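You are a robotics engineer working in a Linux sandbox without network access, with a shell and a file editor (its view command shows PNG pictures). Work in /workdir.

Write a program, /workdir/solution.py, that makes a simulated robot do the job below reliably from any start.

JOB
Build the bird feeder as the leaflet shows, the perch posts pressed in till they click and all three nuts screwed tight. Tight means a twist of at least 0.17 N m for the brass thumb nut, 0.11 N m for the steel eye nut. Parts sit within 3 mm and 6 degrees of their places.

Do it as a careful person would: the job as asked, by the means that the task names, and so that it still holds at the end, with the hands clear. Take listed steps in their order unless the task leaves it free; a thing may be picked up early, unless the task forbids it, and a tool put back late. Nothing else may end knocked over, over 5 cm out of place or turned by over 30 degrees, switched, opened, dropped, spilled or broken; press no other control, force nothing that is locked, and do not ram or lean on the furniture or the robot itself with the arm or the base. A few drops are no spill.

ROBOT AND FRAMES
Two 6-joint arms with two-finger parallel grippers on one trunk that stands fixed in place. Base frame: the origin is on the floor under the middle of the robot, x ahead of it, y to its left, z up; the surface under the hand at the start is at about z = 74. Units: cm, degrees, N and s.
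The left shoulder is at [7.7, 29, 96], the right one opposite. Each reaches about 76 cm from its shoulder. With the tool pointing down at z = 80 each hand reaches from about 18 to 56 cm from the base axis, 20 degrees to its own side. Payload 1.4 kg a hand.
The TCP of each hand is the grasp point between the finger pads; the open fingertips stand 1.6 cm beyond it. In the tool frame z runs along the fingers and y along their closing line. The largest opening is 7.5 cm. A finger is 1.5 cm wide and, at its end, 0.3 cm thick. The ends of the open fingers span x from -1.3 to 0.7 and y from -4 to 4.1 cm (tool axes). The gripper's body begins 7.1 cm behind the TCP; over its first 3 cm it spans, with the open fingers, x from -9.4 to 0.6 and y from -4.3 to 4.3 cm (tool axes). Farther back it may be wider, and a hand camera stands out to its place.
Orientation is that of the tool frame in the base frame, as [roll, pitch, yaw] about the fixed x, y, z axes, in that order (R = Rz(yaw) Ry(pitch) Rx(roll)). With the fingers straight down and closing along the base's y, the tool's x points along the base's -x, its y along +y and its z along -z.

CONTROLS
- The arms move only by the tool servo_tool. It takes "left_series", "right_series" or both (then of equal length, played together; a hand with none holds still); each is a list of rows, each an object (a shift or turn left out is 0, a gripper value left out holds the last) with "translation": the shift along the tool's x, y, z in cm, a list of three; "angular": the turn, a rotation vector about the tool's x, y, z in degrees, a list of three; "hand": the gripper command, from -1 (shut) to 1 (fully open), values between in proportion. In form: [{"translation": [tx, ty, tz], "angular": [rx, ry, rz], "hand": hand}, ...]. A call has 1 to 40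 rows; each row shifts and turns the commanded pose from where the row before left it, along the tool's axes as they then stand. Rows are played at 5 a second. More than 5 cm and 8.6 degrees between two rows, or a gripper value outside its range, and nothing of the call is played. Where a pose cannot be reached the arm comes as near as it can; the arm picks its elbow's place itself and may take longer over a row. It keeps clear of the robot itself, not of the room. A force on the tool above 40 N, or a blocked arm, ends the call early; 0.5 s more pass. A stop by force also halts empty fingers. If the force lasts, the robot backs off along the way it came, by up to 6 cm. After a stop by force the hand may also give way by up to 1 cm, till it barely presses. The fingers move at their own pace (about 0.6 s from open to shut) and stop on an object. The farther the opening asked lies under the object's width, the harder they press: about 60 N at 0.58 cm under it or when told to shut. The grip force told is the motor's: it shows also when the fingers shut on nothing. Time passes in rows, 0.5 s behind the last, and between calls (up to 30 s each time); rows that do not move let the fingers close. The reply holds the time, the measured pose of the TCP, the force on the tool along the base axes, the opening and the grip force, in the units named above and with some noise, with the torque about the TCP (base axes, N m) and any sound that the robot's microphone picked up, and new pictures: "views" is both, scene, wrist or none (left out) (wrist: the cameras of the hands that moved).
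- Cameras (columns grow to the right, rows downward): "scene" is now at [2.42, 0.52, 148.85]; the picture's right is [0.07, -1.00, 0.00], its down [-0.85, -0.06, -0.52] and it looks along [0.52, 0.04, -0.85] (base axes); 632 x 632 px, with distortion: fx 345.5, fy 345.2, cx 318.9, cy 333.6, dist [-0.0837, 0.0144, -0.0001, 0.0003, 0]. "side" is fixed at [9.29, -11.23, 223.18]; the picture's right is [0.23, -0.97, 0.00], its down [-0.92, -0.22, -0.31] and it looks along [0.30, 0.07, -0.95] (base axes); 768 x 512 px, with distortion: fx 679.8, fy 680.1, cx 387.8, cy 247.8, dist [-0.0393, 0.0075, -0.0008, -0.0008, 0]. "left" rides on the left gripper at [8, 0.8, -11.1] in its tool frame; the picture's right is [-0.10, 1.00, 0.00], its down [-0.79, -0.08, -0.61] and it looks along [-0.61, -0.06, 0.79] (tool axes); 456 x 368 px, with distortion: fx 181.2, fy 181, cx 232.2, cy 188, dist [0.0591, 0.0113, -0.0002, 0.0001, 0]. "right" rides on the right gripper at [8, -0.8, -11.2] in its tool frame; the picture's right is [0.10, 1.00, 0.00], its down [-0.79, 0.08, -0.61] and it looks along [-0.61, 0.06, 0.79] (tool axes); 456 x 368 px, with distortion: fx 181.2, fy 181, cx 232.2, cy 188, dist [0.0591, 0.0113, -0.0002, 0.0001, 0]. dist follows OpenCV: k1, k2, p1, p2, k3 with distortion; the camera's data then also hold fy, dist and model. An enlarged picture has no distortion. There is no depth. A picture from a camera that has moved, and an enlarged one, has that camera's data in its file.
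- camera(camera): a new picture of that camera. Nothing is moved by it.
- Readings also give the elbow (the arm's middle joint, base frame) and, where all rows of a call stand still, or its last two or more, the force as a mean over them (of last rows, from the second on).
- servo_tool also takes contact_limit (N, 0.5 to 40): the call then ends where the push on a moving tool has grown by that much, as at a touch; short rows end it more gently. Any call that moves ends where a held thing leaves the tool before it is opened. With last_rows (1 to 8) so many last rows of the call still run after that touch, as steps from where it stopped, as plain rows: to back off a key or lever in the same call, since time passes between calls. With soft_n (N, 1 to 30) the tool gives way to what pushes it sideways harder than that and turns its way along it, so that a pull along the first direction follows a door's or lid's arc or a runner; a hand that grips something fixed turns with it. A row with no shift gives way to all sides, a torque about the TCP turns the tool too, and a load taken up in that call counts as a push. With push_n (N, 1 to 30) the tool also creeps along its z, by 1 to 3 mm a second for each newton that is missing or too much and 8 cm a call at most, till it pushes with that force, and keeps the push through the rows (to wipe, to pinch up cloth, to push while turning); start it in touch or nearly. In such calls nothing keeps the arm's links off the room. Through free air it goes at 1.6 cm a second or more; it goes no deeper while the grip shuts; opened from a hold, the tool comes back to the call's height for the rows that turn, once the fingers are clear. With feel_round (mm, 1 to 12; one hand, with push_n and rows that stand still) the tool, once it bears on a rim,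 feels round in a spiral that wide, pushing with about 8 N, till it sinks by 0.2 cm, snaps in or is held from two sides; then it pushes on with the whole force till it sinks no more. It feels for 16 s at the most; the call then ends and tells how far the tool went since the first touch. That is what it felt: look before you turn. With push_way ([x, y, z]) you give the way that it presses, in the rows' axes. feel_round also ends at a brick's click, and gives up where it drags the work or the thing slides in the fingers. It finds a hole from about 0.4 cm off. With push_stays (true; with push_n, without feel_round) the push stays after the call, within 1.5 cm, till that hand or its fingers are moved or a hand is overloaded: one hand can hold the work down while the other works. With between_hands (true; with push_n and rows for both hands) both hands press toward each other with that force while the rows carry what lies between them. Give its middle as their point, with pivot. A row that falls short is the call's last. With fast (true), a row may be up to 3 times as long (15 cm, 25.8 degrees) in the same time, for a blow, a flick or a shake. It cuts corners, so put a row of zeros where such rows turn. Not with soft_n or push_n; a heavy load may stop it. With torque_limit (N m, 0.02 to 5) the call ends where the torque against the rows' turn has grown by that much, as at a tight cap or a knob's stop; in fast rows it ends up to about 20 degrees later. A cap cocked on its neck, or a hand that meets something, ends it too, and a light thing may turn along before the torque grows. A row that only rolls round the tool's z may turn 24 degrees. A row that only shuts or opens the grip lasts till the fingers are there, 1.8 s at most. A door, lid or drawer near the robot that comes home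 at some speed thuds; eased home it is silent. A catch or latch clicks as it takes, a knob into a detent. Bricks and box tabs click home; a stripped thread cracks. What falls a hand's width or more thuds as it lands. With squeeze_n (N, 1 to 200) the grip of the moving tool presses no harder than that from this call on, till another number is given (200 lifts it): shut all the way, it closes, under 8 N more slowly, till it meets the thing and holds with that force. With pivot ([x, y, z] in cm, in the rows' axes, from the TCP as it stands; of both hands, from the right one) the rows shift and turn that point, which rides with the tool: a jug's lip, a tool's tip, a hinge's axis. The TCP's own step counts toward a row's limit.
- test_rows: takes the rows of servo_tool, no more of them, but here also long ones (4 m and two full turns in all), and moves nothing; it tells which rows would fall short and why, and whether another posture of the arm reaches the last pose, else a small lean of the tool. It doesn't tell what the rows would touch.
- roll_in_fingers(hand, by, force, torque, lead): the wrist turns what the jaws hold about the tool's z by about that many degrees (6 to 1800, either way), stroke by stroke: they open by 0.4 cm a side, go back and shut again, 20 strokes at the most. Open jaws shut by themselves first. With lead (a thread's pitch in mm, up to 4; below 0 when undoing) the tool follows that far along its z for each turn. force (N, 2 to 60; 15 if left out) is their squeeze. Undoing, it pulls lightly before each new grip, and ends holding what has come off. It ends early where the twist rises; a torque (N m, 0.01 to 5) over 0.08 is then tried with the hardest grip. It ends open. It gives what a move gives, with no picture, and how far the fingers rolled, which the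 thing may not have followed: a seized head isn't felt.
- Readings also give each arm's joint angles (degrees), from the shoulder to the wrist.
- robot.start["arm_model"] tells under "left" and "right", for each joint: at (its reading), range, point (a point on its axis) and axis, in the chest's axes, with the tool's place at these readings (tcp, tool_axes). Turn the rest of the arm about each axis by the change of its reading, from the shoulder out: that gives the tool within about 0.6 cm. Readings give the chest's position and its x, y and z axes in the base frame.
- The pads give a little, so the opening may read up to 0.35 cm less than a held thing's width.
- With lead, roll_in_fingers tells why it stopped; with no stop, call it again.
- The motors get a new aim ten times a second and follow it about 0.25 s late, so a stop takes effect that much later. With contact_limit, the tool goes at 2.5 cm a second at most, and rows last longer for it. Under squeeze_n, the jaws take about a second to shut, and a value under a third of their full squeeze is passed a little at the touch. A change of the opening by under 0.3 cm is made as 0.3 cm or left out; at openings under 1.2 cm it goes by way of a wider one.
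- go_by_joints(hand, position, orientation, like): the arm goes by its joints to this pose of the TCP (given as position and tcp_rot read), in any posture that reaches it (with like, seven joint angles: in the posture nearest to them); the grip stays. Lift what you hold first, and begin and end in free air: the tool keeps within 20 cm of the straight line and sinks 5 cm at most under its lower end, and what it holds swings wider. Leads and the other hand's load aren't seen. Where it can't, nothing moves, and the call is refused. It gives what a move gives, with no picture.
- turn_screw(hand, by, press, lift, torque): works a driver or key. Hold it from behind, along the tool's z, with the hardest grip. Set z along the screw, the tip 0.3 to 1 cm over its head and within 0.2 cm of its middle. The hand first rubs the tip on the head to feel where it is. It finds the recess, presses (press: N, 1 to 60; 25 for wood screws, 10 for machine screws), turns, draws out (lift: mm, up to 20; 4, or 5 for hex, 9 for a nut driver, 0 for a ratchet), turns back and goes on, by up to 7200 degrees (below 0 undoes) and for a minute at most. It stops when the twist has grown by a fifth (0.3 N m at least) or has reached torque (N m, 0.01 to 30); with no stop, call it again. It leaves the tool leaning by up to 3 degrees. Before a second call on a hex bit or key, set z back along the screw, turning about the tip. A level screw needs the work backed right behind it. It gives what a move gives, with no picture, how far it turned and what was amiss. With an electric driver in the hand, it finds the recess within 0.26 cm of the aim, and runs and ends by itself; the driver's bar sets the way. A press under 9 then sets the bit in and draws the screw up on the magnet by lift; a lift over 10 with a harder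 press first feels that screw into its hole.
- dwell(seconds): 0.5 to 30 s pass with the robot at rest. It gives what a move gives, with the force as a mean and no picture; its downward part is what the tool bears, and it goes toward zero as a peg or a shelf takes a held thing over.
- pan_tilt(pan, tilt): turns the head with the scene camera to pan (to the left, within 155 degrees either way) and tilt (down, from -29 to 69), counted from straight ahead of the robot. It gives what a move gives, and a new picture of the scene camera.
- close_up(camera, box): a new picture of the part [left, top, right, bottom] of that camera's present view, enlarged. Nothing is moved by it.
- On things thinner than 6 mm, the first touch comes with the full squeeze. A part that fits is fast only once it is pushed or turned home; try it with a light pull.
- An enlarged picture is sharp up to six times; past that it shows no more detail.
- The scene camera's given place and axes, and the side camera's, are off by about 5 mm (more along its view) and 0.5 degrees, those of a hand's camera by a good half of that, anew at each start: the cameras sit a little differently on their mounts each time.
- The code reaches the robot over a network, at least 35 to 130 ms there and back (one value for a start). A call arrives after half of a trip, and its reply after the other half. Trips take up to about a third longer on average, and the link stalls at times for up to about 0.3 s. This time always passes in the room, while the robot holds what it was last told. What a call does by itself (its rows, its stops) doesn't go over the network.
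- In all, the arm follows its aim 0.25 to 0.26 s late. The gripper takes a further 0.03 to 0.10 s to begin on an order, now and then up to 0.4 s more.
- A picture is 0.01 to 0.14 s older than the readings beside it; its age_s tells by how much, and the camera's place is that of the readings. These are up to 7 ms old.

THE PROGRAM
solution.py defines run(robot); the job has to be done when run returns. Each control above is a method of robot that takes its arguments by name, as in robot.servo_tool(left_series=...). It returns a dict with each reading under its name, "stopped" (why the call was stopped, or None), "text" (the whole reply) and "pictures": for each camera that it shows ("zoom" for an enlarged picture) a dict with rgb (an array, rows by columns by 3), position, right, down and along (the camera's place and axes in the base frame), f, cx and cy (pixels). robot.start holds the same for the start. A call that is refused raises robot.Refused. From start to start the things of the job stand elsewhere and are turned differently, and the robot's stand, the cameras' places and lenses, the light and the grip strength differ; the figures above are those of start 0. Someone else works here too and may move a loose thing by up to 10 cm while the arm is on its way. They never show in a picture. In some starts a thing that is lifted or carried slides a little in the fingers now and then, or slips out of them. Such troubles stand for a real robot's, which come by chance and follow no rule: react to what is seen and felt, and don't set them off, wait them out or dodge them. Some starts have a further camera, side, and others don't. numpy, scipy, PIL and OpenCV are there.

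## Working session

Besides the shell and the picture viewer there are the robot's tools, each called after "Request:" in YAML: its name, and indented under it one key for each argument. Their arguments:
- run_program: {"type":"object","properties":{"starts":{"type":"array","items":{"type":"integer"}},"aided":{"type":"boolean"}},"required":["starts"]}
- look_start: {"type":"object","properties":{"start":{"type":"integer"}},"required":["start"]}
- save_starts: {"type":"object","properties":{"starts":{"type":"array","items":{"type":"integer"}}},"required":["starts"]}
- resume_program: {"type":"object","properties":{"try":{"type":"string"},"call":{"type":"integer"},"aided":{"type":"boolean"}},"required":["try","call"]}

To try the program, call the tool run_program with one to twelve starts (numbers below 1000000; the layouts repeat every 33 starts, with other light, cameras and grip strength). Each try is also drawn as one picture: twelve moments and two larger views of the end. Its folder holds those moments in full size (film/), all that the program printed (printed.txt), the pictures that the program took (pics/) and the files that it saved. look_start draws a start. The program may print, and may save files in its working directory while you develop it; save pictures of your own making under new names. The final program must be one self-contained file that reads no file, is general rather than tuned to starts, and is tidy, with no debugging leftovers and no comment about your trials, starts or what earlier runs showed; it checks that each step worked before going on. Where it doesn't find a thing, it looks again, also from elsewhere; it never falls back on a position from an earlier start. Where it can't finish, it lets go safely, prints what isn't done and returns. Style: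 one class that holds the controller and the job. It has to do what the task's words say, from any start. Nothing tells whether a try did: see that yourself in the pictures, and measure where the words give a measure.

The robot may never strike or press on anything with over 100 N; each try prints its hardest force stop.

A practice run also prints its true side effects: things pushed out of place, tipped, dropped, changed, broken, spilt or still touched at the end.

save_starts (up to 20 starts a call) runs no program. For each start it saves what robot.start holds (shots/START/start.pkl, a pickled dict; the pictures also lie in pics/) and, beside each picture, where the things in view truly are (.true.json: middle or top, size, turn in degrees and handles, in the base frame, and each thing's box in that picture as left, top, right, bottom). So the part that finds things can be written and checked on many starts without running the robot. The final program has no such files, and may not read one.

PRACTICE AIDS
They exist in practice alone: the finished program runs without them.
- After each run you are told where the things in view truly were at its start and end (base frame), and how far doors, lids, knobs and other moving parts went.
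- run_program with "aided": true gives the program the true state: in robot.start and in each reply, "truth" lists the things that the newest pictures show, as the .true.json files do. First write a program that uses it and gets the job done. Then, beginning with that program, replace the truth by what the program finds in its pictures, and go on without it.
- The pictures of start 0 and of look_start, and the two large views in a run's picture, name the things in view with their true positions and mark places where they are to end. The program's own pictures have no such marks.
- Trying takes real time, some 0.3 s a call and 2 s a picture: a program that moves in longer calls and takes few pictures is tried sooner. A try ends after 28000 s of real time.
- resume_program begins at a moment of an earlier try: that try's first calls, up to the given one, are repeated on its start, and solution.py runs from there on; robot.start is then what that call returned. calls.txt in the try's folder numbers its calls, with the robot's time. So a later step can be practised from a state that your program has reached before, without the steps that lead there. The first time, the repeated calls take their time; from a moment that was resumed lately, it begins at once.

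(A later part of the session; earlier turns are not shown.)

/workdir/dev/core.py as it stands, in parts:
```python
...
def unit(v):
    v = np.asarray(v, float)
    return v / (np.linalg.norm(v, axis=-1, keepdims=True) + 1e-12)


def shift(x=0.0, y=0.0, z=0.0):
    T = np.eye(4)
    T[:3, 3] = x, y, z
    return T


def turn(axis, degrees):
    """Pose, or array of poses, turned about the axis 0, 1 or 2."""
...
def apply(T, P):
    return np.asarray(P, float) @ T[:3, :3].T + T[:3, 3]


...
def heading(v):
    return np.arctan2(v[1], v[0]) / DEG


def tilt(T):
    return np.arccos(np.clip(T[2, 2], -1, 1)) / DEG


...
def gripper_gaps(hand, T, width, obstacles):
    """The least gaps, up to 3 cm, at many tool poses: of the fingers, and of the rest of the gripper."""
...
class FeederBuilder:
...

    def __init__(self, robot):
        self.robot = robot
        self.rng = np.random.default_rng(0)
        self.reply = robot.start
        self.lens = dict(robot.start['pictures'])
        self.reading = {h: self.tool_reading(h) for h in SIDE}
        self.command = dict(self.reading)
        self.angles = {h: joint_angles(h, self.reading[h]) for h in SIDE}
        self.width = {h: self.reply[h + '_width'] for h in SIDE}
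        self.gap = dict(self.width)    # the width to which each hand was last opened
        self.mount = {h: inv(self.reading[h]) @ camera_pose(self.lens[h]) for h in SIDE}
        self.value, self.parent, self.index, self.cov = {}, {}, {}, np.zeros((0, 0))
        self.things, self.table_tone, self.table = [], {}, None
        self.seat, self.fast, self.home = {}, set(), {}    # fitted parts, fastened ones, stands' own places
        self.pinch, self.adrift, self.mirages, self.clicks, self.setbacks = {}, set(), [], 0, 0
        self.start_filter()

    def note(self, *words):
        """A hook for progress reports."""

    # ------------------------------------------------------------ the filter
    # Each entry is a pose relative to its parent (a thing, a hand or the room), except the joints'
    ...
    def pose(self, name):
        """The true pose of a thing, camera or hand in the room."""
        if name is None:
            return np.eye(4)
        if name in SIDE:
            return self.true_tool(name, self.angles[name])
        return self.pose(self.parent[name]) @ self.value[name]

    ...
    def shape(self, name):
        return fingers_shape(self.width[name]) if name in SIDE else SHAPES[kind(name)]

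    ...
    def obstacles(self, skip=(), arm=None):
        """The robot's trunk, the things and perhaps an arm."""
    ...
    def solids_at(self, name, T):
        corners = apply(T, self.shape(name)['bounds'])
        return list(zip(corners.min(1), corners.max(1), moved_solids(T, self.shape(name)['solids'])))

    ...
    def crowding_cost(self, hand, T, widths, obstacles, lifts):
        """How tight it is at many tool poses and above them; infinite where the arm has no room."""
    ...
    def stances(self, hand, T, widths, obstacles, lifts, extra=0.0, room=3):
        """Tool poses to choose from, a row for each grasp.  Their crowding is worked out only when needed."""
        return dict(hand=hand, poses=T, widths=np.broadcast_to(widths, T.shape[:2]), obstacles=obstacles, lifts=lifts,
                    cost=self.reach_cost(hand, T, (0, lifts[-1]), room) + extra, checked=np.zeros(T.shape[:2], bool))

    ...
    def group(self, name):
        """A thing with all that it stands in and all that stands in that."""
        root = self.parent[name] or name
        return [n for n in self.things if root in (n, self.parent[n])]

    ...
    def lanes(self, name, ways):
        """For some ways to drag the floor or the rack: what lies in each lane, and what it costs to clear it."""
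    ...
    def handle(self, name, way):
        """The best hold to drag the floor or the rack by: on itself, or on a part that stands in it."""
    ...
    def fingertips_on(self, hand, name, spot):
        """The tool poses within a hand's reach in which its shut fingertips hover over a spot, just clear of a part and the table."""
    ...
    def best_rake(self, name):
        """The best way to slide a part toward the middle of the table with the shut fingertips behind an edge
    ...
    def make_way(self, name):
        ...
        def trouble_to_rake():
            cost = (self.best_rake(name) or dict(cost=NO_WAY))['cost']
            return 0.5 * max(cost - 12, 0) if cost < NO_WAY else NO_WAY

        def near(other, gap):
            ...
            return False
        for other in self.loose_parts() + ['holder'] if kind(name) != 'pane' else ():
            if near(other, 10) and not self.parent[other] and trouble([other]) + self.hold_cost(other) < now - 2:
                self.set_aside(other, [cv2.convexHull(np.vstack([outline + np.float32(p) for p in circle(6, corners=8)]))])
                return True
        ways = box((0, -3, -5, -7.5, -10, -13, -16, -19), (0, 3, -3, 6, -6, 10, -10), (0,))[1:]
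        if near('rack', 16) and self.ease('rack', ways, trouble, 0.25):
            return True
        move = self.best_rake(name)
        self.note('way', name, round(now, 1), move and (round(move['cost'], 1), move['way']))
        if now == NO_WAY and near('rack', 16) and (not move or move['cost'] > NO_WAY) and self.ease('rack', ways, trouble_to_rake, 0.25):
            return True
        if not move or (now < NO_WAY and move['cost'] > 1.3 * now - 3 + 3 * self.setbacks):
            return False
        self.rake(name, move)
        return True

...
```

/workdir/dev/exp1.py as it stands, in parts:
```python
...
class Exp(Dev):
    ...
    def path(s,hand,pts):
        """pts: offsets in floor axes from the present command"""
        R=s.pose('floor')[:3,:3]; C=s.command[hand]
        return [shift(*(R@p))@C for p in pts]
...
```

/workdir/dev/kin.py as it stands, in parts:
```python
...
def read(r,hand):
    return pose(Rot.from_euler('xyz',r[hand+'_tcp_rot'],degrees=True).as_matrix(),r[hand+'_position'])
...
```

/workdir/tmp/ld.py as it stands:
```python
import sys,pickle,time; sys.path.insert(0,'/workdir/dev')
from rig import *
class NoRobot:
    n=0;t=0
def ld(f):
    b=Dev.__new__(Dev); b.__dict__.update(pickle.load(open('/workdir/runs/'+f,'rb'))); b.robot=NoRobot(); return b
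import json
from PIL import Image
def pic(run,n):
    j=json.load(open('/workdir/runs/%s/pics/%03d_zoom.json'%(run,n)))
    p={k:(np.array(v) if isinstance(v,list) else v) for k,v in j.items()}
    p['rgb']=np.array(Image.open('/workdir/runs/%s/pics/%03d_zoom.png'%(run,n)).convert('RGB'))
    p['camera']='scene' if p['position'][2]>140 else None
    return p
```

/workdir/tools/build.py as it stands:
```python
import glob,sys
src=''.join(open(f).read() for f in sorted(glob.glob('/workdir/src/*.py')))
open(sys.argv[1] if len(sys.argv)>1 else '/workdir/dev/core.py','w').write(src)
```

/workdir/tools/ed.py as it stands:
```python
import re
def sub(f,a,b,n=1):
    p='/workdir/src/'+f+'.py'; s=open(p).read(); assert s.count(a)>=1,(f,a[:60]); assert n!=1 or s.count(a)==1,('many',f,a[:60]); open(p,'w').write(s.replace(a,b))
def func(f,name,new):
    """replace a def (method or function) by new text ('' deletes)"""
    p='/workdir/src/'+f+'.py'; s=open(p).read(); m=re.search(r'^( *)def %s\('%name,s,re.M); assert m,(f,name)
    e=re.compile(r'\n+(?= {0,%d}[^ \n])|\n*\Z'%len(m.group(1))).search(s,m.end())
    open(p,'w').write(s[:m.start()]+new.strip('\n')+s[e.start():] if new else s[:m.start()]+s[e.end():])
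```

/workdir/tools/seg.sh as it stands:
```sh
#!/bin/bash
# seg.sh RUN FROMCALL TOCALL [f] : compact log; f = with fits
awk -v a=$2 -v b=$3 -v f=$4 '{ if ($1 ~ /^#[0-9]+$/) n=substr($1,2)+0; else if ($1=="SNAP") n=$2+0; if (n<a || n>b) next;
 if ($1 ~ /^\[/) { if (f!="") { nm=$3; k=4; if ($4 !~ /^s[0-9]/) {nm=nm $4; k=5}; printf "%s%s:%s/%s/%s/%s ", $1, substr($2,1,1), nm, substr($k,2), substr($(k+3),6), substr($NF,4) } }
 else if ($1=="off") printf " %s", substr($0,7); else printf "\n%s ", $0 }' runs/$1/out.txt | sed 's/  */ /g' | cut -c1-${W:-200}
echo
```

```bash
cd /workdir && cat > tmp/t2.py <<'E'
exec(open('tmp/ld.py').read())
b=ld('047_start144/snap0904.pkl'); b.setbacks=0
name='post 4'
T=b.pose(name); shape=b.shape(name); middle=apply(T,shape['middle'])
way=6*turn(2,heading(T[:2,2]))[:3,0]; hand='right'
def test():
  for behind in (1.5, 0.9, 0.6, 0.3, 0.1, -0.1, -0.3):
    tools=b.fingertips_on(hand,name,middle-behind*1.59*unit(way)); back=UP+0.6*unit(way)
    st=[b.stances(hand, shift(*off) @ tools[:, None], 0.0, b.obstacles(skip), (0,)) for off, skip in ((0 * back, ()), (3 * back, ()), (way / 2, [name]), (way, [name]))]
    r=[np.isfinite(s['cost'][:,0]) for s in st]
    c=[np.isfinite(b.crowding_cost(hand,s['poses'][:,0],s['widths'][:,0],s['obstacles'],(0,))) for s in st]
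    caught = 0.15 - gripper_gaps(hand, shift(*0.7 * unit(way)) @ tools, 0, b.solids_at(name, T))[0]
    ok=np.all(r+c,0)
    print(behind,len(tools),[x.sum() for x in r],[x.sum() for x in c],ok.sum(),np.round(caught[ok],2)[:8], np.round(180-np.array([tilt(t) for t in tools[ok]]))[:8])
test()
b.value['rack']=shift(-12,0,0)@b.value['rack']
test(); print(b.best_rake(name))
b.value['rack']=shift(12,0,0)@b.value['rack']
ways = box((0, -3, -5, -7.5, -10, -13, -16, -19), (0, 3, -3, 6, -6, 10, -10), (0,))[1:]
bl,c=b.lanes('rack',ways)
for w,x,y in zip(ways,bl,c):
    if y<9: print(w,x,y,bool(b.handle('rack',w)))
E
time python3 tmp/t2.py
```

```text
1.5 3 [np.int64(3), np.int64(3), np.int64(3), np.int64(3)] [np.int64(0), np.int64(0), np.int64(0), np.int64(0)] 0 [] []
0.9 43 [np.int64(43), np.int64(43), np.int64(43), np.int64(41)] [np.int64(0), np.int64(0), np.int64(0), np.int64(3)] 0 [] []
0.6 79 [np.int64(79), np.int64(79), np.int64(79), np.int64(77)] [np.int64(0), np.int64(0), np.int64(0), np.int64(6)] 0 [] []
0.3 116 [np.int64(116), np.int64(116), np.int64(116), np.int64(114)] [np.int64(0), np.int64(1), np.int64(0), np.int64(8)] 0 [] []
0.1 136 [np.int64(136), np.int64(136), np.int64(136), np.int64(134)] [np.int64(0), np.int64(3), np.int64(1), np.int64(11)] 0 [] []
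-0.1 172 [np.int64(172), np.int64(172), np.int64(172), np.int64(170)] [np.int64(0), np.int64(9), np.int64(3), np.int64(14)] 0 [] []
-0.3 196 [np.int64(196), np.int64(196), np.int64(196), np.int64(194)] [np.int64(0), np.int64(14), np.int64(6), np.int64(15)] 0 [] []
1.5 3 [np.int64(3), np.int64(3), np.int64(3), np.int64(3)] [np.int64(0), np.int64(0), np.int64(0), np.int64(0)] 0 [] []
0.9 43 [np.int64(43), np.int64(43), np.int64(43), np.int64(41)] [np.int64(4), np.int64(11), np.int64(4), np.int64(0)] 0 [] []
0.6 79 [np.int64(79), np.int64(79), np.int64(79), np.int64(77)] [np.int64(12), np.int64(31), np.int64(10), np.int64(0)] 0 [] []
0.3 116 [np.int64(116), np.int64(116), np.int64(116), np.int64(114)] [np.int64(20), np.int64(51), np.int64(17), np.int64(0)] 0 [] []
0.1 136 [np.int64(136), np.int64(136), np.int64(136), np.int64(134)] [np.int64(28), np.int64(64), np.int64(24), np.int64(1)] 1 [0.] [68.]
-0.1 172 [np.int64(172), np.int64(172), np.int64(172), np.int64(170)] [np.int64(34), np.int64(85), np.int64(30), np.int64(4)] 4 [-0.04  0.    0.    0.  ] [50. 52. 65. 68.]
-0.3 196 [np.int64(196), np.int64(196), np.int64(196), np.int64(194)] [np.int64(41), np.int64(99), np.int64(32), np.int64(2)] 2 [-0.23 -0.15] [50. 63.]
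{'hand': 'right', 'cost': np.float64(27.02254267908411), 'reach': array([[-0.98,  0.14, -0.16,  0.14],
       [ 0.21,  0.77, -0.61,  2.14],
       [ 0.04, -0.63, -0.78,  3.36],
       [ 0.  ,  0.  ,  0.  ,  1.  ]]), 'way': array([-5.71,  1.86,  0.  ]), 'back': array([-0.57,  0.19,  1.  ]), 'blockers': []}
[0. 3. 0.] [] 0.0 True
[ 0. -3.  0.] [] 0.0 True
[0. 6. 0.] [] 0.0 True
[ 0. -6.  0.] [] 0.0 True
[ 0. 10.  0.] [] 0.0 True
[  0. -10.   0.] [] 0.0 True
[-3.  0.  0.] [] 0.0 True
[-3.  3.  0.] [] 0.0 True
[-3. -3.  0.] [] 0.0 True
[-3.  6.  0.] [] 0.0 True
[-3. -6.  0.] [] 0.0 True
[-3. 10.  0.] [] 0.0 True
[ -3. -10.   0.] [] 0.0 True
[-5.  0.  0.] ['holder'] 3.5 True
[-5.  3.  0.] ['holder'] 3.5 True
[-5. -3.  0.] ['holder', 'cup 1'] 5.5 True
[-5.  6.  0.] ['holder'] 3.5 True
[-5. -6.  0.] ['holder', 'cup 1'] 5.5 True
[-5. 10.  0.] ['holder'] 3.5 True
[ -5. -10.   0.] ['holder', 'cup 1'] 5.5 True
[-7.5  0.   0. ] ['holder', 'cup 1'] 5.5 True
[-7.5  3.   0. ] ['holder'] 3.5 True
[-7.5 -3.   0. ] ['holder', 'cup 1'] 5.5 True
[-7.5  6.   0. ] ['holder'] 3.5 True
[-7.5 -6.   0. ] ['holder', 'cup 1'] 5.5 True
[-7.5 10.   0. ] ['holder'] 3.5 True
[ -7.5 -10.    0. ] ['holder', 'cup 1'] 5.5 True
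[-10.  -3.   0.] ['holder', 'cup 1', 'thumb 1'] 7.5 True
[-10.  -6.   0.] ['holder', 'cup 1', 'thumb 1'] 7.5 True
[-13.  -6.   0.] ['holder', 'cup 1', 'thumb 1'] 7.5 True
[-16.  -6.   0.] ['holder', 'cup 1', 'thumb 1'] 7.5 True
real	0m6.999s
user	0m7.080s
sys	0m0.110s
```

```bash
cd /workdir && cat >> tmp/t2.py <<'E'
print('----')
for w in ((0,6,0),(0,10,0),(-3,10,0),(0,14,0),(0,60,0)):
    T0=b.value['rack']; b.value['rack']=shift(*w)@T0
    t=time.time(); m=b.best_rake(name); print(w,m and m['cost'],time.time()-t)
    if w[1] in(10,60) and not w[0]: test()
    b.value['rack']=T0
E
sed -i 's/^test()$//; s/^test(); print.*//; s/^    if y<9.*/    pass/' tmp/t2.py; time python3 tmp/t2.py | sed 's/np.int64//g'; grep -n "def stances" -A3 src/45_choose.py | head -5; grep -n "def clearances" -A22 src/40_plan.py
```

```text
----
(0, 6, 0) 22.101122377760326 1.1728007793426514
(0, 10, 0) 21.439136415973472 1.1448285579681396
1.5 3 [(3), (3), (3), (3)] [(1), (3), (1), (1)] 1 [0.13] [68.]
0.9 43 [(43), (43), (43), (41)] [(27), (43), (24), (17)] 17 [0. 0. 0. 0. 0. 0. 0. 0.] [65. 65. 68. 68. 68. 68. 60. 63.]
0.6 79 [(79), (79), (79), (77)] [(48), (76), (42), (34)] 34 [0. 0. 0. 0. 0. 0. 0. 0.] [63. 63. 65. 65. 65. 65. 65. 65.]
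0.3 116 [(116), (116), (116), (114)] [(70), (108), (59), (52)] 52 [0. 0. 0. 0. 0. 0. 0. 0.] [57. 57. 60. 60. 63. 63. 63. 63.]
0.1 136 [(136), (136), (136), (134)] [(83), (125), (70), (63)] 63 [0. 0. 0. 0. 0. 0. 0. 0.] [55. 55. 57. 57. 57. 57. 60. 60.]
-0.1 172 [(172), (172), (172), (170)] [(103), (157), (88), (79)] 79 [-0.04  0.    0.    0.    0.    0.    0.   -0.04] [50. 52. 52. 55. 55. 55. 55. 57.]
-0.3 196 [(196), (196), (196), (194)] [(111), (173), (96), (86)] 86 [-0.23 -0.24 -0.25 -0.17 -0.23 -0.26 -0.15 -0.22] [50. 52. 52. 55. 55. 55. 55. 57.]
(-3, 10, 0) 21.439136415973472 1.0719904899597168
(0, 14, 0) 21.43840703982258 1.082888126373291
(0, 60, 0) 21.43840703982258 1.0643484592437744
1.5 3 [(3), (3), (3), (3)] [(1), (3), (1), (1)] 1 [0.13] [68.]
0.9 43 [(43), (43), (43), (41)] [(27), (43), (27), (27)] 27 [0. 0. 0. 0. 0. 0. 0. 0.] [65. 65. 68. 68. 68. 68. 60. 63.]
0.6 79 [(79), (79), (79), (77)] [(51), (79), (51), (51)] 51 [0. 0. 0. 0. 0. 0. 0. 0.] [63. 63. 65. 65. 65. 65. 65. 65.]
0.3 116 [(116), (116), (116), (114)] [(78), (116), (78), (78)] 78 [0. 0. 0. 0. 0. 0. 0. 0.] [57. 57. 60. 60. 63. 63. 63. 63.]
0.1 136 [(136), (136), (136), (134)] [(92), (136), (92), (90)] 90 [0. 0. 0. 0. 0. 0. 0. 0.] [55. 55. 57. 57. 57. 57. 60. 60.]
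-0.1 172 [(172), (172), (172), (170)] [(115), (172), (115), (112)] 112 [-0.04  0.    0.    0.    0.    0.    0.   -0.04] [50. 52. 52. 55. 55. 55. 55. 57.]
-0.3 196 [(196), (196), (196), (194)] [(126), (196), (126), (121)] 121 [-0.23 -0.24 -0.25 -0.17 -0.23 -0.26 -0.15 -0.22] [50. 52. 52. 55. 55. 55. 55. 57.]
20:    def stances(self, hand, T, widths, obstacles, lifts, extra=0.0, room=3):
21-        """Tool poses to choose from, a row for each grasp.  Their crowding is worked out only when needed."""
22-        return dict(hand=hand, poses=T, widths=np.broadcast_to(widths, T.shape[:2]), obstacles=obstacles, lifts=lifts,
23-                    cost=self.reach_cost(hand, T, (0, lifts[-1]), room) + extra, checked=np.zeros(T.shape[:2], bool))
21:    def clearances(self, hand, T, width, obstacles, load=None):
22-        """The least gaps, up to 3 cm, at many tool poses: of the fingers with their load (points in the
23-        tool frame), and of the rest of the arm."""
24-        F, (fingers, body) = self.links_at(hand, T), gripper_gaps(hand, T, width, obstacles)
25-        near = T[:, 0, 3] < 32
26-        if near.any():    # the robot keeps clear of its own plate by the readings
27-            read = ALOFT @ links(hand, np.nan_to_num(self.angles_for(hand, T[near])))[-1]
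28-            to_fingers, to_body = gripper_gaps(hand, read, np.broadcast_to(width, len(T))[near], [box_obstacle(apply(ALOFT, PLATE))])
29-            fingers[near] = np.minimum(fingers[near], np.where(to_fingers < 3, to_fingers - 0.4, 3))
30-            body[near] = np.minimum(body[near], to_body)
31-        if load is not None:
32-            fingers = np.minimum(fingers, gaps(carried(T, load), np.zeros(len(load)), obstacles))
33-        arm = np.concatenate([carried(F[link], balls) for link, balls in ARM_BALLS.items()], 1)
34-        balls = np.vstack([CARRIAGE_BALLS, MOTOR_BALLS[hand]])
35-        own = (carried(T, balls) - F[1][:, None, :3, 3]) @ F[1][:, :3, :3]
36-        own[..., 2] -= np.clip(own[..., 2], 0, 26.4)
37-        to_upper_arm = (np.linalg.norm(own, axis=2) - balls[:, 3]).min(1) - 5.4
38-        return fingers, np.min([body, gaps(arm, np.vstack(list(ARM_BALLS.values()))[:, 3], obstacles), to_upper_arm], 0)
39-
40-    def tools_at(self, hand, Q):
41-        """True tool poses for many sets of readings, with the present sag."""
42-        return self.value[hand + ' base'] @ links(hand, Q + self.joint_errors(hand, self.angles[hand]))[-1]
43-
real	0m7.230s
user	0m7.196s
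sys	0m0.149s
```

```bash
cd /workdir && cat > tmp/e2.py <<'E'
import sys; sys.path.insert(0,'tools')
from ed import *
sub('60_room',"""            cost = (self.best_rake(name) or dict(cost=NO_WAY))['cost']
            return 0.5 * max(cost - 12, 0) if cost < NO_WAY else NO_WAY
""","""            move = self.best_rake(name)
            return 0.5 * max(move['cost'] - 12, 0) if move else NO_WAY
""")
E
python3 tmp/e2.py; cat > tmp/slips.py <<'E'
import glob,re,collections
C=collections.defaultdict(list)
for d in sorted(glob.glob('runs/04[2-7]_start*')):
    try: L=open(d+'/out.txt').read().splitlines()
    except: continue
    ok=any('feeder is built' in l for l in L); cur=None; ev=[]
    for i,l in enumerate(L):
        m=re.match(r'#(\d+) \d+s (.*)',l)
        if m:
            t=m.group(2)
            if t.startswith('carry'): cur=t.split()[1]
            if t.startswith('MOVE'): cur=t.split()[1]
            if t.startswith('SETBACK a part slipped'): ev.append((cur,int(m.group(1))))
    for c,k in ev: C[c].append(d[5:].replace('_start','/')+'@%d'%k+('' if ok else 'X'))
print(len(glob.glob('runs/04[2-7]_start*')))
for c in C: print(c,C[c])
E
python3 tmp/slips.py
```

```text
51
eye ['044/58@1311X', '047/66@1369']
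pan ['045/42@92', '046/48@114', '046/48@171', '046/88@93', '047/80@137X', '047/80@244X']
end ['045/42@745', '047/120@925X']
bar ['045/42@950', '045/42@977']
thumb ['046/48@974']
cup ['046/88@562']
pane ['047/104@1034X']
post ['047/110@266', '047/66@274', '047/67@436']
rail ['047/120@520X']
wedge ['047/144@119X']
```

```bash
cd /workdir && for d in runs/04[5-7]_start*; do echo "${d:5}: $(grep -c SETBACK $d/out.txt) $(grep SETBACK $d/out.txt | sed 's/^#[0-9]* [0-9]*s SETBACK //; s/ \[(.*//; s/stopped in row [0-9]* (\([a-z]*\) hand): the force on the tool passed its limit at \([0-9]*\).*/F\2/' | cut -c1-42 | uniq -c | awk '{n=$1; $1=""; printf "%s%s;", $0, (n>1? " x" n:"")}' | cut -c1-260) $(grep -c 'is built' $d/out.txt)"; done
```

```text
045_start35: 0  1
045_start36: 1  the fingers missed post 1; 1
045_start37: 3  cup 2 has been moved; eye sits badly in the fingers x2; 1
045_start40: 0  1
045_start41: 0  1
045_start42: 4  a part slipped out of the fingers x4; 1
045_start43: 11  pan 2 does not sit in its place; post 2 sits badly in the fingers x2; thumb 2 does not find its thread; thumb 2 is not on its thread; thumb 2 does not find its thread x5; elif w[0]=='setback': print('#%d %.0fs; 0
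045_start44: 7  the fingers missed floor; post 4 sits badly in the fingers x2; there is no place to put post 4; post 4 sits badly in the fingers; there is no place to put post 4; elif w[0]=='setback': print('#%d %.0fs; 0
045_start50: 1  thumb 2 is not on its thread; 1
045_start71: 6  the right arm is too short for a pose; the floor is not to be seen; the rack is not to be seen; the floor is not to be seen x2; elif w[0]=='setback': print('#%d %.0fs; 0
045_start72: 0  1
045_start78: 8  wedge is not where it was; pan 1 is not where it was; post 4 cannot be brought to its place x5; elif w[0]=='setback': print('#%d %.0fs; 0
046_start111: 6  there is no hold on the floor; wedge cannot be brought to its place; there is no place to put rail 1 x3; elif w[0]=='setback': print('#%d %.0fs; 0
046_start46: 0  1
046_start47: 8  post 1 sits badly in the fingers x2; the right arm is too short for a pose; pane 2 cannot be brought to its place x4; elif w[0]=='setback': print('#%d %.0fs; 0
046_start48: 4  a part slipped out of the fingers x2; post 3 is not where it was; a part slipped out of the fingers; 1
046_start51: 2  post 1 sits badly in the fingers x2; 1
046_start52: 1  the left arm is too short for a pose; 1
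046_start64: 1  out of reach; 1
046_start77: 7  pan 1 is not where it was; post 4 sits badly in the fingers x2; there is no place to put post 4; post 4 sits badly in the fingers; there is no place to put post 4; elif w[0]=='setback': print('#%d %.0fs; 0
046_start86: 2  pan 2 does not go in x2; 1
046_start87: 7  the left arm is too short for a pose x4; stopped in row 23 (left hand): the arm was; the left arm is too short for a pose; elif w[0]=='setback': print('#%d %.0fs; 0
046_start88: 2  a part slipped out of the fingers x2; 1
046_start89: 2  roof has been moved; the left arm is too short for a pose; 1
047_start104: 11  pan 1 does not go in; post 3 is not where it was; a part slipped out of the fingers; pane 1 cannot be brought to its place x7; elif w[0]=='setback': print('#%d %.0fs; 0
047_start110: 1  a part slipped out of the fingers; 1
047_start120: 12  a part slipped out of the fingers; cup 2 sits badly in the fingers x2; end 1 jams x2; a part slipped out of the fingers; end 1 jams x5; elif w[0]=='setback': print('#%d %.0fs; 0
047_start144: 15  the left hand bears on something; wedge sits badly in the fingers; a part slipped out of the fingers; pan 1 is not where it was; pan 2 does not go in x2; post 4 cannot be brought to its place x8; elif w[0]=='setback': print('#%d %.0fs; 0
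047_start65: 0  1
047_start66: 2  a part slipped out of the fingers x2; 1
047_start67: 3  post 2 sits badly in the fingers; a part slipped out of the fingers; out of reach; 1
047_start68: 0  1
047_start76: 0  1
047_start80: 9  a part slipped out of the fingers; pan 1 cannot be brought to its place; a part slipped out of the fingers; the right hand bears on something; the left hand bears on something x4; elif w[0]=='setback': print('#%d %.0fs; 0
047_start90: 10  post 2 does not go in; end 2 jams; F45; F40; end 2 sits badly in the fingers; F49; end 2 sits badly in the fingers; the right hand bears on something; end 2 sits badly in the fingers; elif w[0]=='setback': print('#%d %.0fs; 0
047_start92: 0  1
```

```bash
cd /workdir && W=330 tools/seg.sh 047_start144 316 400 f | cut -c1-330 | head -16; n=$(grep -m1 "does not go in" runs/047_start104/out.txt | awk '{print substr($1,2)}'); W=330 tools/seg.sh 047_start104 $((n-88)) $n f | head -14;  n=$(grep -m1 "does not go in" runs/046_start86/out.txt | awk '{print substr($1,2)}'); W=330 tools/seg.sh 046_start86 $((n-88)) $n f | head -12
```

```text
#316 398s MOVE pan 2 left fit cost 1.9 w4.0 tilt 15 slant 0 to [48.56 10.21 75.07] grasp at [ 2.42 -0. 2.63] [195]l:ALL/0.61/0.22/2 [196]l:floor/0.83/0.06/0 [197]l:pan2/0.71/0.13/2 [198]l:pan2/0.66/0.08/2 [199]l:pan2/0.66/0.13/4 
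#326 421s before closing [-0.13 -0.01 0.01 0. 0. -0. ] [0.0, -0.6, 1.7] 
#327 423s closed 3.92 3.96 [200]l:pan2/0.62/0.18/4 
#329 425s in hand [ 0.2 -0. 0.16 0.07 0.44 0.35] [201]s:floor/0.79/0.02/0 
#330 425s carry pan 2 zmax 82 [202]s:floor/0.84/0.03/1 [203]l:ALL/0.68/0.22/2 [204]l:floor/0.80/0.10/1 [205]l:pan2/0.58/0.01/1 [206]s:floor/0.79/0.03/1 [207]s:pan2/0.70/0.21/12 [208]l:floor/0.76/0.09/5 [209]l:pan2/0.69/0.03/3 off [-0.01 0.09 0.97 -0.01 0.06 1.01] off [-0.11 0.03 0.37 -0.11 0.02 0.37]
#339 438s probed 0.36 [0.0, -0.5, 3.6] [0.02, -0.08, -0.04] [210]s:floor/0.86/0.03/0 [211]l:floor/0.78/0.14/5 [212]l:pan2/0.72/0.01/1 off [-0.11 -0.11 1.23 -0.11 -0.08 1.22] off [-0.07 0.09 0.24 -0.07 0.04 0.23] off [-0.04 0.08 0.21 -0.04 0.04 0.2 ]
#347 448s probed 0.52 [-2.6, 1.5, 4.9] [-0.01, -0.1, -0.02] [213]s:floor/0.87/0.03/0 [214]l:floor/0.79/0.04/2 [215]l:pan2/0.71/0.01/1 off [ 0.06 -0.11 1.1 0.06 -0.04 1.08] off [ 0.13 -0.17 0.73 0.13 -0.08 0.7 ]
#354 454s probed 0.02 [-2.5, 1.1, 9.7] [0.03, -0.13, -0.01] [216]s:floor/0.87/0.02/0 [217]l:floor/0.76/0.13/5 [218]l:pan2/0.69/0.02/2 off [-0.02 0.24 0.97 -0.02 0.38 1. ] off [0.03 0.07 0.52 0.03 0.29 0.57]
#361 463s probed 0.18 [0.7, -1.1, 7.5] [0.09, -0.02, -0.01] [219]s:floor/0.86/0.02/0 [220]l:floor/0.83/0.06/1 [221]l:pan2/0.68/0.10/1 off [-0.11 -0.22 1.15 -0.11 -0.17 1.18] off [-0.21 -0.17 0.85 -0.21 -0.11 0.77]
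#368 472s probed -0.08 [-1.4, 1.3, 12.1] [0.06, -0.14, -0.02] [222]s:floor/0.87/0.02/0 [223]l:floor/0.78/0.08/2 [224]l:pan2/0.68/0.13/0 off [ 0.1 -0.07 0.93 0.1 0.01 0.87] off [0.04 0.16 0.38 0.04 0.22 0.3 ]
#375 478s probed 0.39 [-2.5, 0.8, 5.2] [-0.02, -0.08, -0.05] [225]s:floor/0.86/0.02/0 [226]l:floor/0.76/0.14/4 [227]l:pan2/0.65/0.12/5 off [-0.17 0.16 1.15 -0.17 -0.14 1.16] off [-0.21 0.16 0.74 -0.21 -0.12 0.69]
#382 487s probed 0.01 [-1.9, 1.2, 11.2] [0.04, -0.18, 0.01] [228]s:floor/0.87/0.02/0 [229]l:floor/0.79/0.18/6 [230]l:pan2/0.63/0.04/2 off [ 0.04 -0.09 0.99 0.04 -0.21 0.97] off [-0. -0.16 0.79 -0. -0.26 0.72]
#389 496s probed -0.02 [-1.3, 0.0, 12.7] [0.04, -0.17, -0.03] [231]s:floor/0.86/0.02/0 [232]l:floor/0.79/0.09/2 [233]l:pan2/0.61/0.02/4 off [-0.01 0.13 0.94 -0.02 -0.1 0.89] off [ 0.05 0.14 0.76 0.05 -0.06 0.73]
#396 502s probed -0.01 [-1.0, -0.3, 11.2] [0.06, -0.18, -0.01] [234]s:floor/0.87/0.02/0 [235]l:floor/0.76/0.08/2 [236]l:pan2/0.63/0.03/4 
#399 503s SETBACK pan 2 does not go in [('install', 3072), ('carry_out', 2429), ('deliver', 2436), ('fit_in', 2586), ('lead_in', 2549)] 

#67 80s probed 0.6 [-2.1, 0.7, -0.7] [0.01, -0.02, -0.01] [26]s:floor/0.86/0.04/1 [27]l:floor/0.83/0.20/8 [28]l:wedge/0.74/0.03/0 off [ 0.05 0.01 0.08 0.05 -0.04 0.19][29]s:floor/0.85/0.03/0 [30]l:floor/0.79/0.03/2 [31]l:wedge/0.87/0.35/9 off [-0.19 0.1 0.19 -0.19 0.07 0.05]
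#73 83s left at [True] True 
SNAP 73 ('install', ('wedge',)) t=83 wall 245 cpu 28 {'servo_tool': 86, 'pan_tilt': 3, 'close_up': 92, 'go_by_joints': 5} 
#73 83s MOVE pan 1 left fit cost 1.8 w4.0 tilt 10 slant 0 to [42.85 5.29 75.09] grasp at [-2.32 0. 2.66] [32]l:ALL/0.75/0.22/1 [33]l:floor/0.88/0.07/0 [34]l:pan1/0.79/0.13/3 [35]l:pan1/0.76/0.08/2 [36]l:pan1/0.77/0.05/1 
#83 99s before closing [-0.03 -0.11 -0.02 0. 0. 0. ] [1.3, -1.7, -0.5] 
#84 101s closed 3.92 3.96 [37]l:pan1/0.73/0.09/2 
#86 102s in hand [-0.07 -0.01 0.04 0.1 0.02 0.37] [38]s:floor/0.84/0.00/0 
#87 102s carry pan 1 zmax 82 [39]s:floor/0.85/0.03/0 [40]l:ALL/0.75/0.12/1 [41]l:floor/0.85/0.07/1 [42]l:pan1/0.73/0.02/2 [43]s:floor/0.85/0.01/0 [44]s:pan1/0.80/0.35/7 [45]l:floor/0.76/0.04/1 [46]l:pan1/0.78/0.35/24 off [-0.01 0.03 1.02 -0.01 -0.01 1.01] off [0.19 0.27 0.21 0.19 0.23 0.3 ]
#97 115s probed 0.48 [1.1, -1.2, 4.7] [0.0, -0.08, 0.01] [47]s:floor/0.88/0.02/0 [48]l:floor/0.71/0.06/3 [49]l:pan1/0.83/0.15/1 off [-0.08 0.01 1.04 -0.08 -0.03 1.1 ] off [-0.16 0.02 0.64 -0.16 0.02 0.68]
#103 123s probed 0.07 [-1.0, 1.0, 12.4] [-0.02, 0.21, -0.02] [50]s:floor/0.87/0.02/0 [51]l:floor/0.79/0.07/2 [52]l:pan1/0.81/0.04/6 off [-0.02 -0.03 0.88 -0.03 -0.11 0.89] off [-0.06 -0.07 0.72 -0.06 -0.15 0.71]
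#110 129s probed 0.02 [-0.4, 0.5, 8.9] [-0.01, 0.2, 0.01] [53]s:floor/0.87/0.02/0 [54]l:floor/0.88/0.10/2 [55]l:pan1/0.82/0.03/2 off [ 0.13 0.1 1.02 0.13 -0.04 0.98] off [0.22 0.29 0.31 0.22 0.13 0.29]
#117 137s probed 0.43 [0.3, 0.3, 3.6] [-0.03, -0.03, -0.07] [56]s:floor/0.88/0.02/0 [57]l:floor/0.77/0.07/1 [58]l:pan1/0.85/0.14/0 off [-0.1 0.03 1. -0.1 0. 1.1 ] off [-0.27 0.01 0.67 -0.27 0.03 0.71]
#123 146s probed 0.04 [0.6, -0.6, 10.1] [0.02, 0.22, 0.01] [59]s:floor/0.87/0.02/0 [60]l:floor/0.78/0.21/16 [61]l:pan1/0.81/0.04/5 off [-0.01 -0.04 1.02 -0.01 -0.03 1. ] off [-0.06 -0.07 0.82 -0.06 -0.05 0.78]

#126 148s in hand [ 0.07 -0.01 -0.02 -0.17 0.22 0.02] [65]s:floor/0.88/0.01/0 
#127 148s carry pan 2 RRT [66]s:floor/0.87/0.01/0 [67]r:ALL/0.66/0.13/2 [68]r:floor/0.84/0.05/1 [69]r:pan2/0.78/0.04/1 [70]s:floor/0.74/0.02/0 [71]s:pan2/0.72/0.04/1 [72]r:floor/0.70/0.05/3 [73]r:pan2/0.79/0.02/0 off [ 0.01 -0. 0.99 0.01 -0.01 0.97] off [-0.02 0.02 0.12 -0.02 0.02 0.1 ]
#136 163s probed 0.62 [-4.4, -0.7, 1.6] [-0.03, -0.02, -0.02] [74]s:floor/0.88/0.01/0 [75]r:floor/0.76/0.07/1 [76]r:pan2/0.73/0.17/1 off [-0.03 0. 0.56 -0.02 -0. 0.15][77]s:floor/0.87/0.01/0 [78]r:floor/0.73/0.08/3 [79]r:pan2/0.80/0.02/1 off [0.05 0.03 1.06 0.05 0.05 1.01] off [-0.07 0.09 0.36 -0.07 0.1 0.49] off [-0.09 0.02 0.2
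#146 173s probed 0.41 [-3.3, -1.8, 4.4] [-0.17, -0.11, -0.03] [80]s:floor/0.87/0.01/0 [81]r:floor/0.80/0.03/1 [82]r:pan2/0.74/0.01/0 off [-0.11 -0.08 1.05 -0.11 0. 1.01] off [-0.17 -0.08 0.48 -0.16 0.01 0.62] off [-0.19 -0.08 0.28 -0.18 0.01 0.5 ] off [-0.25 -0.03 0.19 -0.25 0.04 0.49]
#155 181s probed 0.39 [-4.0, -3.2, 7.3] [-0.16, -0.02, -0.05] [83]s:floor/0.88/0.01/0 [84]r:floor/0.85/0.04/1 [85]r:pan2/0.80/0.03/0 off [0.11 0.06 1.1 0.11 0.02 1.08] off [0.06 0.11 0.32 0.06 0.05 0.32] off [0.07 0.11 0.27 0.07 0.05 0.27] off [0.02 0.07 0.21 0.02 0.01 0.31] off [-0.04 0.07 0.22 -0.04 0.01 0.4 ]
#165 193s probed 0.42 [-0.1, -0.8, 3.9] [-0.14, -0.03, -0.01] [86]s:floor/0.88/0.01/0 [87]r:floor/0.79/0.02/0 [88]r:pan2/0.76/0.02/1 off [-0.13 0.06 0.94 -0.13 0.12 0.91] off [-0.24 0.09 0.61 -0.24 0.16 0.7 ] off [-0.45 0.05 0.35 -0.44 0.08 0.58] off [-0.48 0.04 0.2 -0.48 0.07 0.53]
#174 204s probed 0.37 [-4.0, -2.0, 5.8] [-0.13, -0.05, -0.01] [89]s:floor/0.88/0.01/0 [90]r:floor/0.75/0.06/1 [91]r:pan2/0.77/0.05/5 off [ 0.12 -0.1 1.06 0.13 -0.22 0.94] off [ 0.01 0.01 0.33 0.01 -0.1 0.23] off [-0.12 -0.02 0.32 -0.12 -0.15 0.3 ] off [-0.17 -0.04 0.29 -0.17 -0.17 0.38]
#183 212s probed 0.4 [2.8, -1.9, 4.6] [-0.15, -0.01, -0.02] [92]s:floor/0.87/0.01/0 [93]r:floor/0.83/0.10/2 [94]r:pan2/0.75/0.03/0 off [ 0.14 0.15 0.85 0.14 -0.09 0.84] off [ 0.06 0.15 0.41 0.06 -0.05 0.53] off [ 0.06 0.1 0.32 0.06 -0.07 0.46] off [-0.02 0.07 0.27 -0.01 -0.14 0.54]
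#192 223s probed 0.32 [-1.1, -1.1, 4.1] [-0.11, -0.06, -0.07] [95]s:floor/0.87/0.01/0 [96]r:floor/0.78/0.03/1 [97]r:pan2/0.77/0.02/1 off [-0.21 0.03 1. -0.21 0.06 0.9 ] off [-0.58 0. 0.55 -0.58 0.06 0.71] off [-0.6 0.04 0.31 -0.6 0.09 0.62] off [-0.69 0.02 0.21 -0.68 0.08 0.57]
#201 234s probed 0.34 [-2.0, -1.1, 4.3] [-0.11, 0.03, 0.07] [98]s:floor/0.88/0.01/0 [99]r:floor/0.79/0.03/0 [100]r:pan2/0.78/0.02/1 off [ 0.27 -0.16 0.95 0.27 0.15 0.89] off [ 0.16 -0.15 0.41 0.17 0.11 0.36] off [ 0.18 -0.17 0.26 0.18 0.09 0.23] off [ 0.13 -0.19 0.24 0.14 0.07 0.29] off [ 0.06 -0.23 0.22 0.06 0.02 0.35]
#211 242s probed 0.44 [-1.2, -1.4, 4.2] [-0.2, 0.04, 0.26] [101]s:floor/0.88/0.02/0 [102]r:floor/0.81/0.07/1 [103]r:pan2/0.76/0.03/0 
```

```bash
cd /workdir && grep -n "self.note(" src/*.py | cut -c1-60 | wc -l; cat > tools/final.py <<'E'
#!/usr/bin/env python3
"""final.py OUT : the one-file program without the dev hook"""
import glob,re,sys,ast
src=''.join(open(f).read() for f in sorted(glob.glob('/workdir/src/*.py')))
src=src.replace('''    def note(self, *words):
        """A hook for progress reports."""

''','')
src=re.sub(r"^( *)self\.note\('setback', trouble\)\n", r"\1print('Setback:', trouble)\n", src, flags=re.M)
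src=re.sub(r'^ *self\.note\(.*\)\n','',src,flags=re.M)
assert 'note(' not in src
tree=ast.parse(src); open(sys.argv[1],'w').write(src)
# leftovers: names that are set and never read
for f in ast.walk(tree):
    if isinstance(f,ast.FunctionDef):
        stored={n.id for n in ast.walk(f) if isinstance(n,ast.Name) and isinstance(n.ctx,ast.Store)}|{a.arg for a in f.args.args}
        read={n.id for n in ast.walk(f) if isinstance(n,ast.Name) and isinstance(n.ctx,ast.Load)}
        if stored-read-{'_','self'}: print('unused in',f.name,stored-read-{'_','self'})
        if len(re.findall(r'\b%s\b'%f.name,src))<2 and f.name not in('run','__init__'): print('unused def',f.name)
for n in tree.body:
    if isinstance(n,ast.Assign):
        for t in ast.walk(n.targets[0]):
            if isinstance(t,ast.Name) and len(re.findall(r'\b%s\b'%t.id,src))<2: print('unused const',t.id)
print(len(src.splitlines()),'lines; longest',max(map(len,src.splitlines())))
E
python3 tools/final.py tmp/final.py; sed -n 1,30p src/00_head.py; grep -n "#" tmp/final.py | grep -iv "# ---" | cut -c1-170 | sed 's/^\([0-9]*\):.*#/\1 #/' | head -70
```

```text
33
unused in rake {'stopped'}
3151 lines; longest 171
"""Builds the bird feeder of the leaflet with two arms.

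Every part has an edge model that is fitted to enlarged pictures.  One Kalman filter joins these
fits: it holds the poses of the parts and cameras and the errors of both arms' readings.  A planner
picks hand, grip and path for each part, and each step is checked by sight and touch.
Lengths are in cm, forces in N; angles are in degrees, but radians inside six-vectors.
"""
import collections
import contextlib
import itertools

import cv2
import numpy as np
from scipy.sparse import csr_matrix
from scipy.sparse.csgraph import dijkstra
from scipy.spatial import ConvexHull, KDTree
from scipy.spatial.transform import Rotation

TABLE = 74.0
SIDE = {'left': 1, 'right': -1}
OTHER = {'left': 'right', 'right': 'left'}
JOINT_LOW = np.array([-148.0, -88, 2, -88, 2, -118])
JOINT_HIGH = np.array([173.0, 118, 175, 88, 178, 118])
STRETCHED = 30    # with the elbow straighter than this, the soft arm starts to swing
X, Y, UP = np.eye(3)
DEG = np.pi / 180


# ---------------------------------------------------------------- poses

24 # with the elbow straighter than this, the soft arm starts to swing
196 # A shape has edges, which pictures are fitted to, and convex solids, which hide and block things.
197 # An edge sample is: point, tangent, the normals of its two faces, and a radius if it is instead
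198 # the axis of a round body, whose outline then lies that far to one side.
286 # turns a y-z profile into a bar along x
444 # The ways in which a kind can rest, as turns about its x and y; the first is how it is laid out.
450 # Mean and spread of each material's tones, counted from the table's.
470 # The finger's section, from its tip up: z, the x of its slanted edge, and its thickness.
473 # from the hand's camera to the fingertips
541 # the arms' mounting plate
545 # the arms stay over the table
548 # takes things far from the table, to tell their gaps among themselves
549 # cm that a degree of each joint moves the hand, at most
637 # Poses here are those of a thing in the camera's frame; pictures are free of distortion.
640 # the step in tone that makes half an edge, for materials with faint ones
917 # Where each kind may be pinched: point, closing axis, width, and how much worse that is than the best.
930 # how high the bottoms of their recesses are
931 # For turning a nut: the fingers' opening, the height of their pinch, and the twist (N m) to end with.
935 # Points of the pads (x, z) that may take the pinch, the best first, each with its cost.
945 # For each kind, in the leaflet's order: its places on the floor, the height on the part that fingers must stay above there,
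946 # the heights above the place at which it meets a hole, rod or groove, and its points that meet them.
1033 # the costs of a move from which no way on is known, and of one that cannot be made
1056 # the width to which each hand was last opened
1060 # fitted parts, fastened ones, stands' own places
1065 # Each entry is a pose relative to its parent (a thing, a hand or the room), except the joints'
1066 # errors.  A hand's true pose is base * arm(readings + errors) * local, where `local` takes up
1067 # what the arm's model leaves unexplained near the present posture.
1631 # seen edge on
1637 # bright steel takes the colour of what is behind it
1747 # the robot keeps clear of its own plate by the readings
1893 # a stretched arm has no reach to spare and no fine control
1895 # the first stroke has to be made with the same grip
2058 # it has to be turned back later
2521 # the groove's inner lip slopes into it
2592 # the height of a thin rim is hard to see
2643 # it comes and leaves at the start
2678 # the height is better felt than seen
2701 # so many slow, firm strokes come next
2736 # off the rim of the ring and onto its faces
2776 # its recess may be filled
2847 # a drag may fall a little short
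3038 # one that has come out goes in first
3057 # it may be mistaken
3114 # the second nut may have eased the first
```

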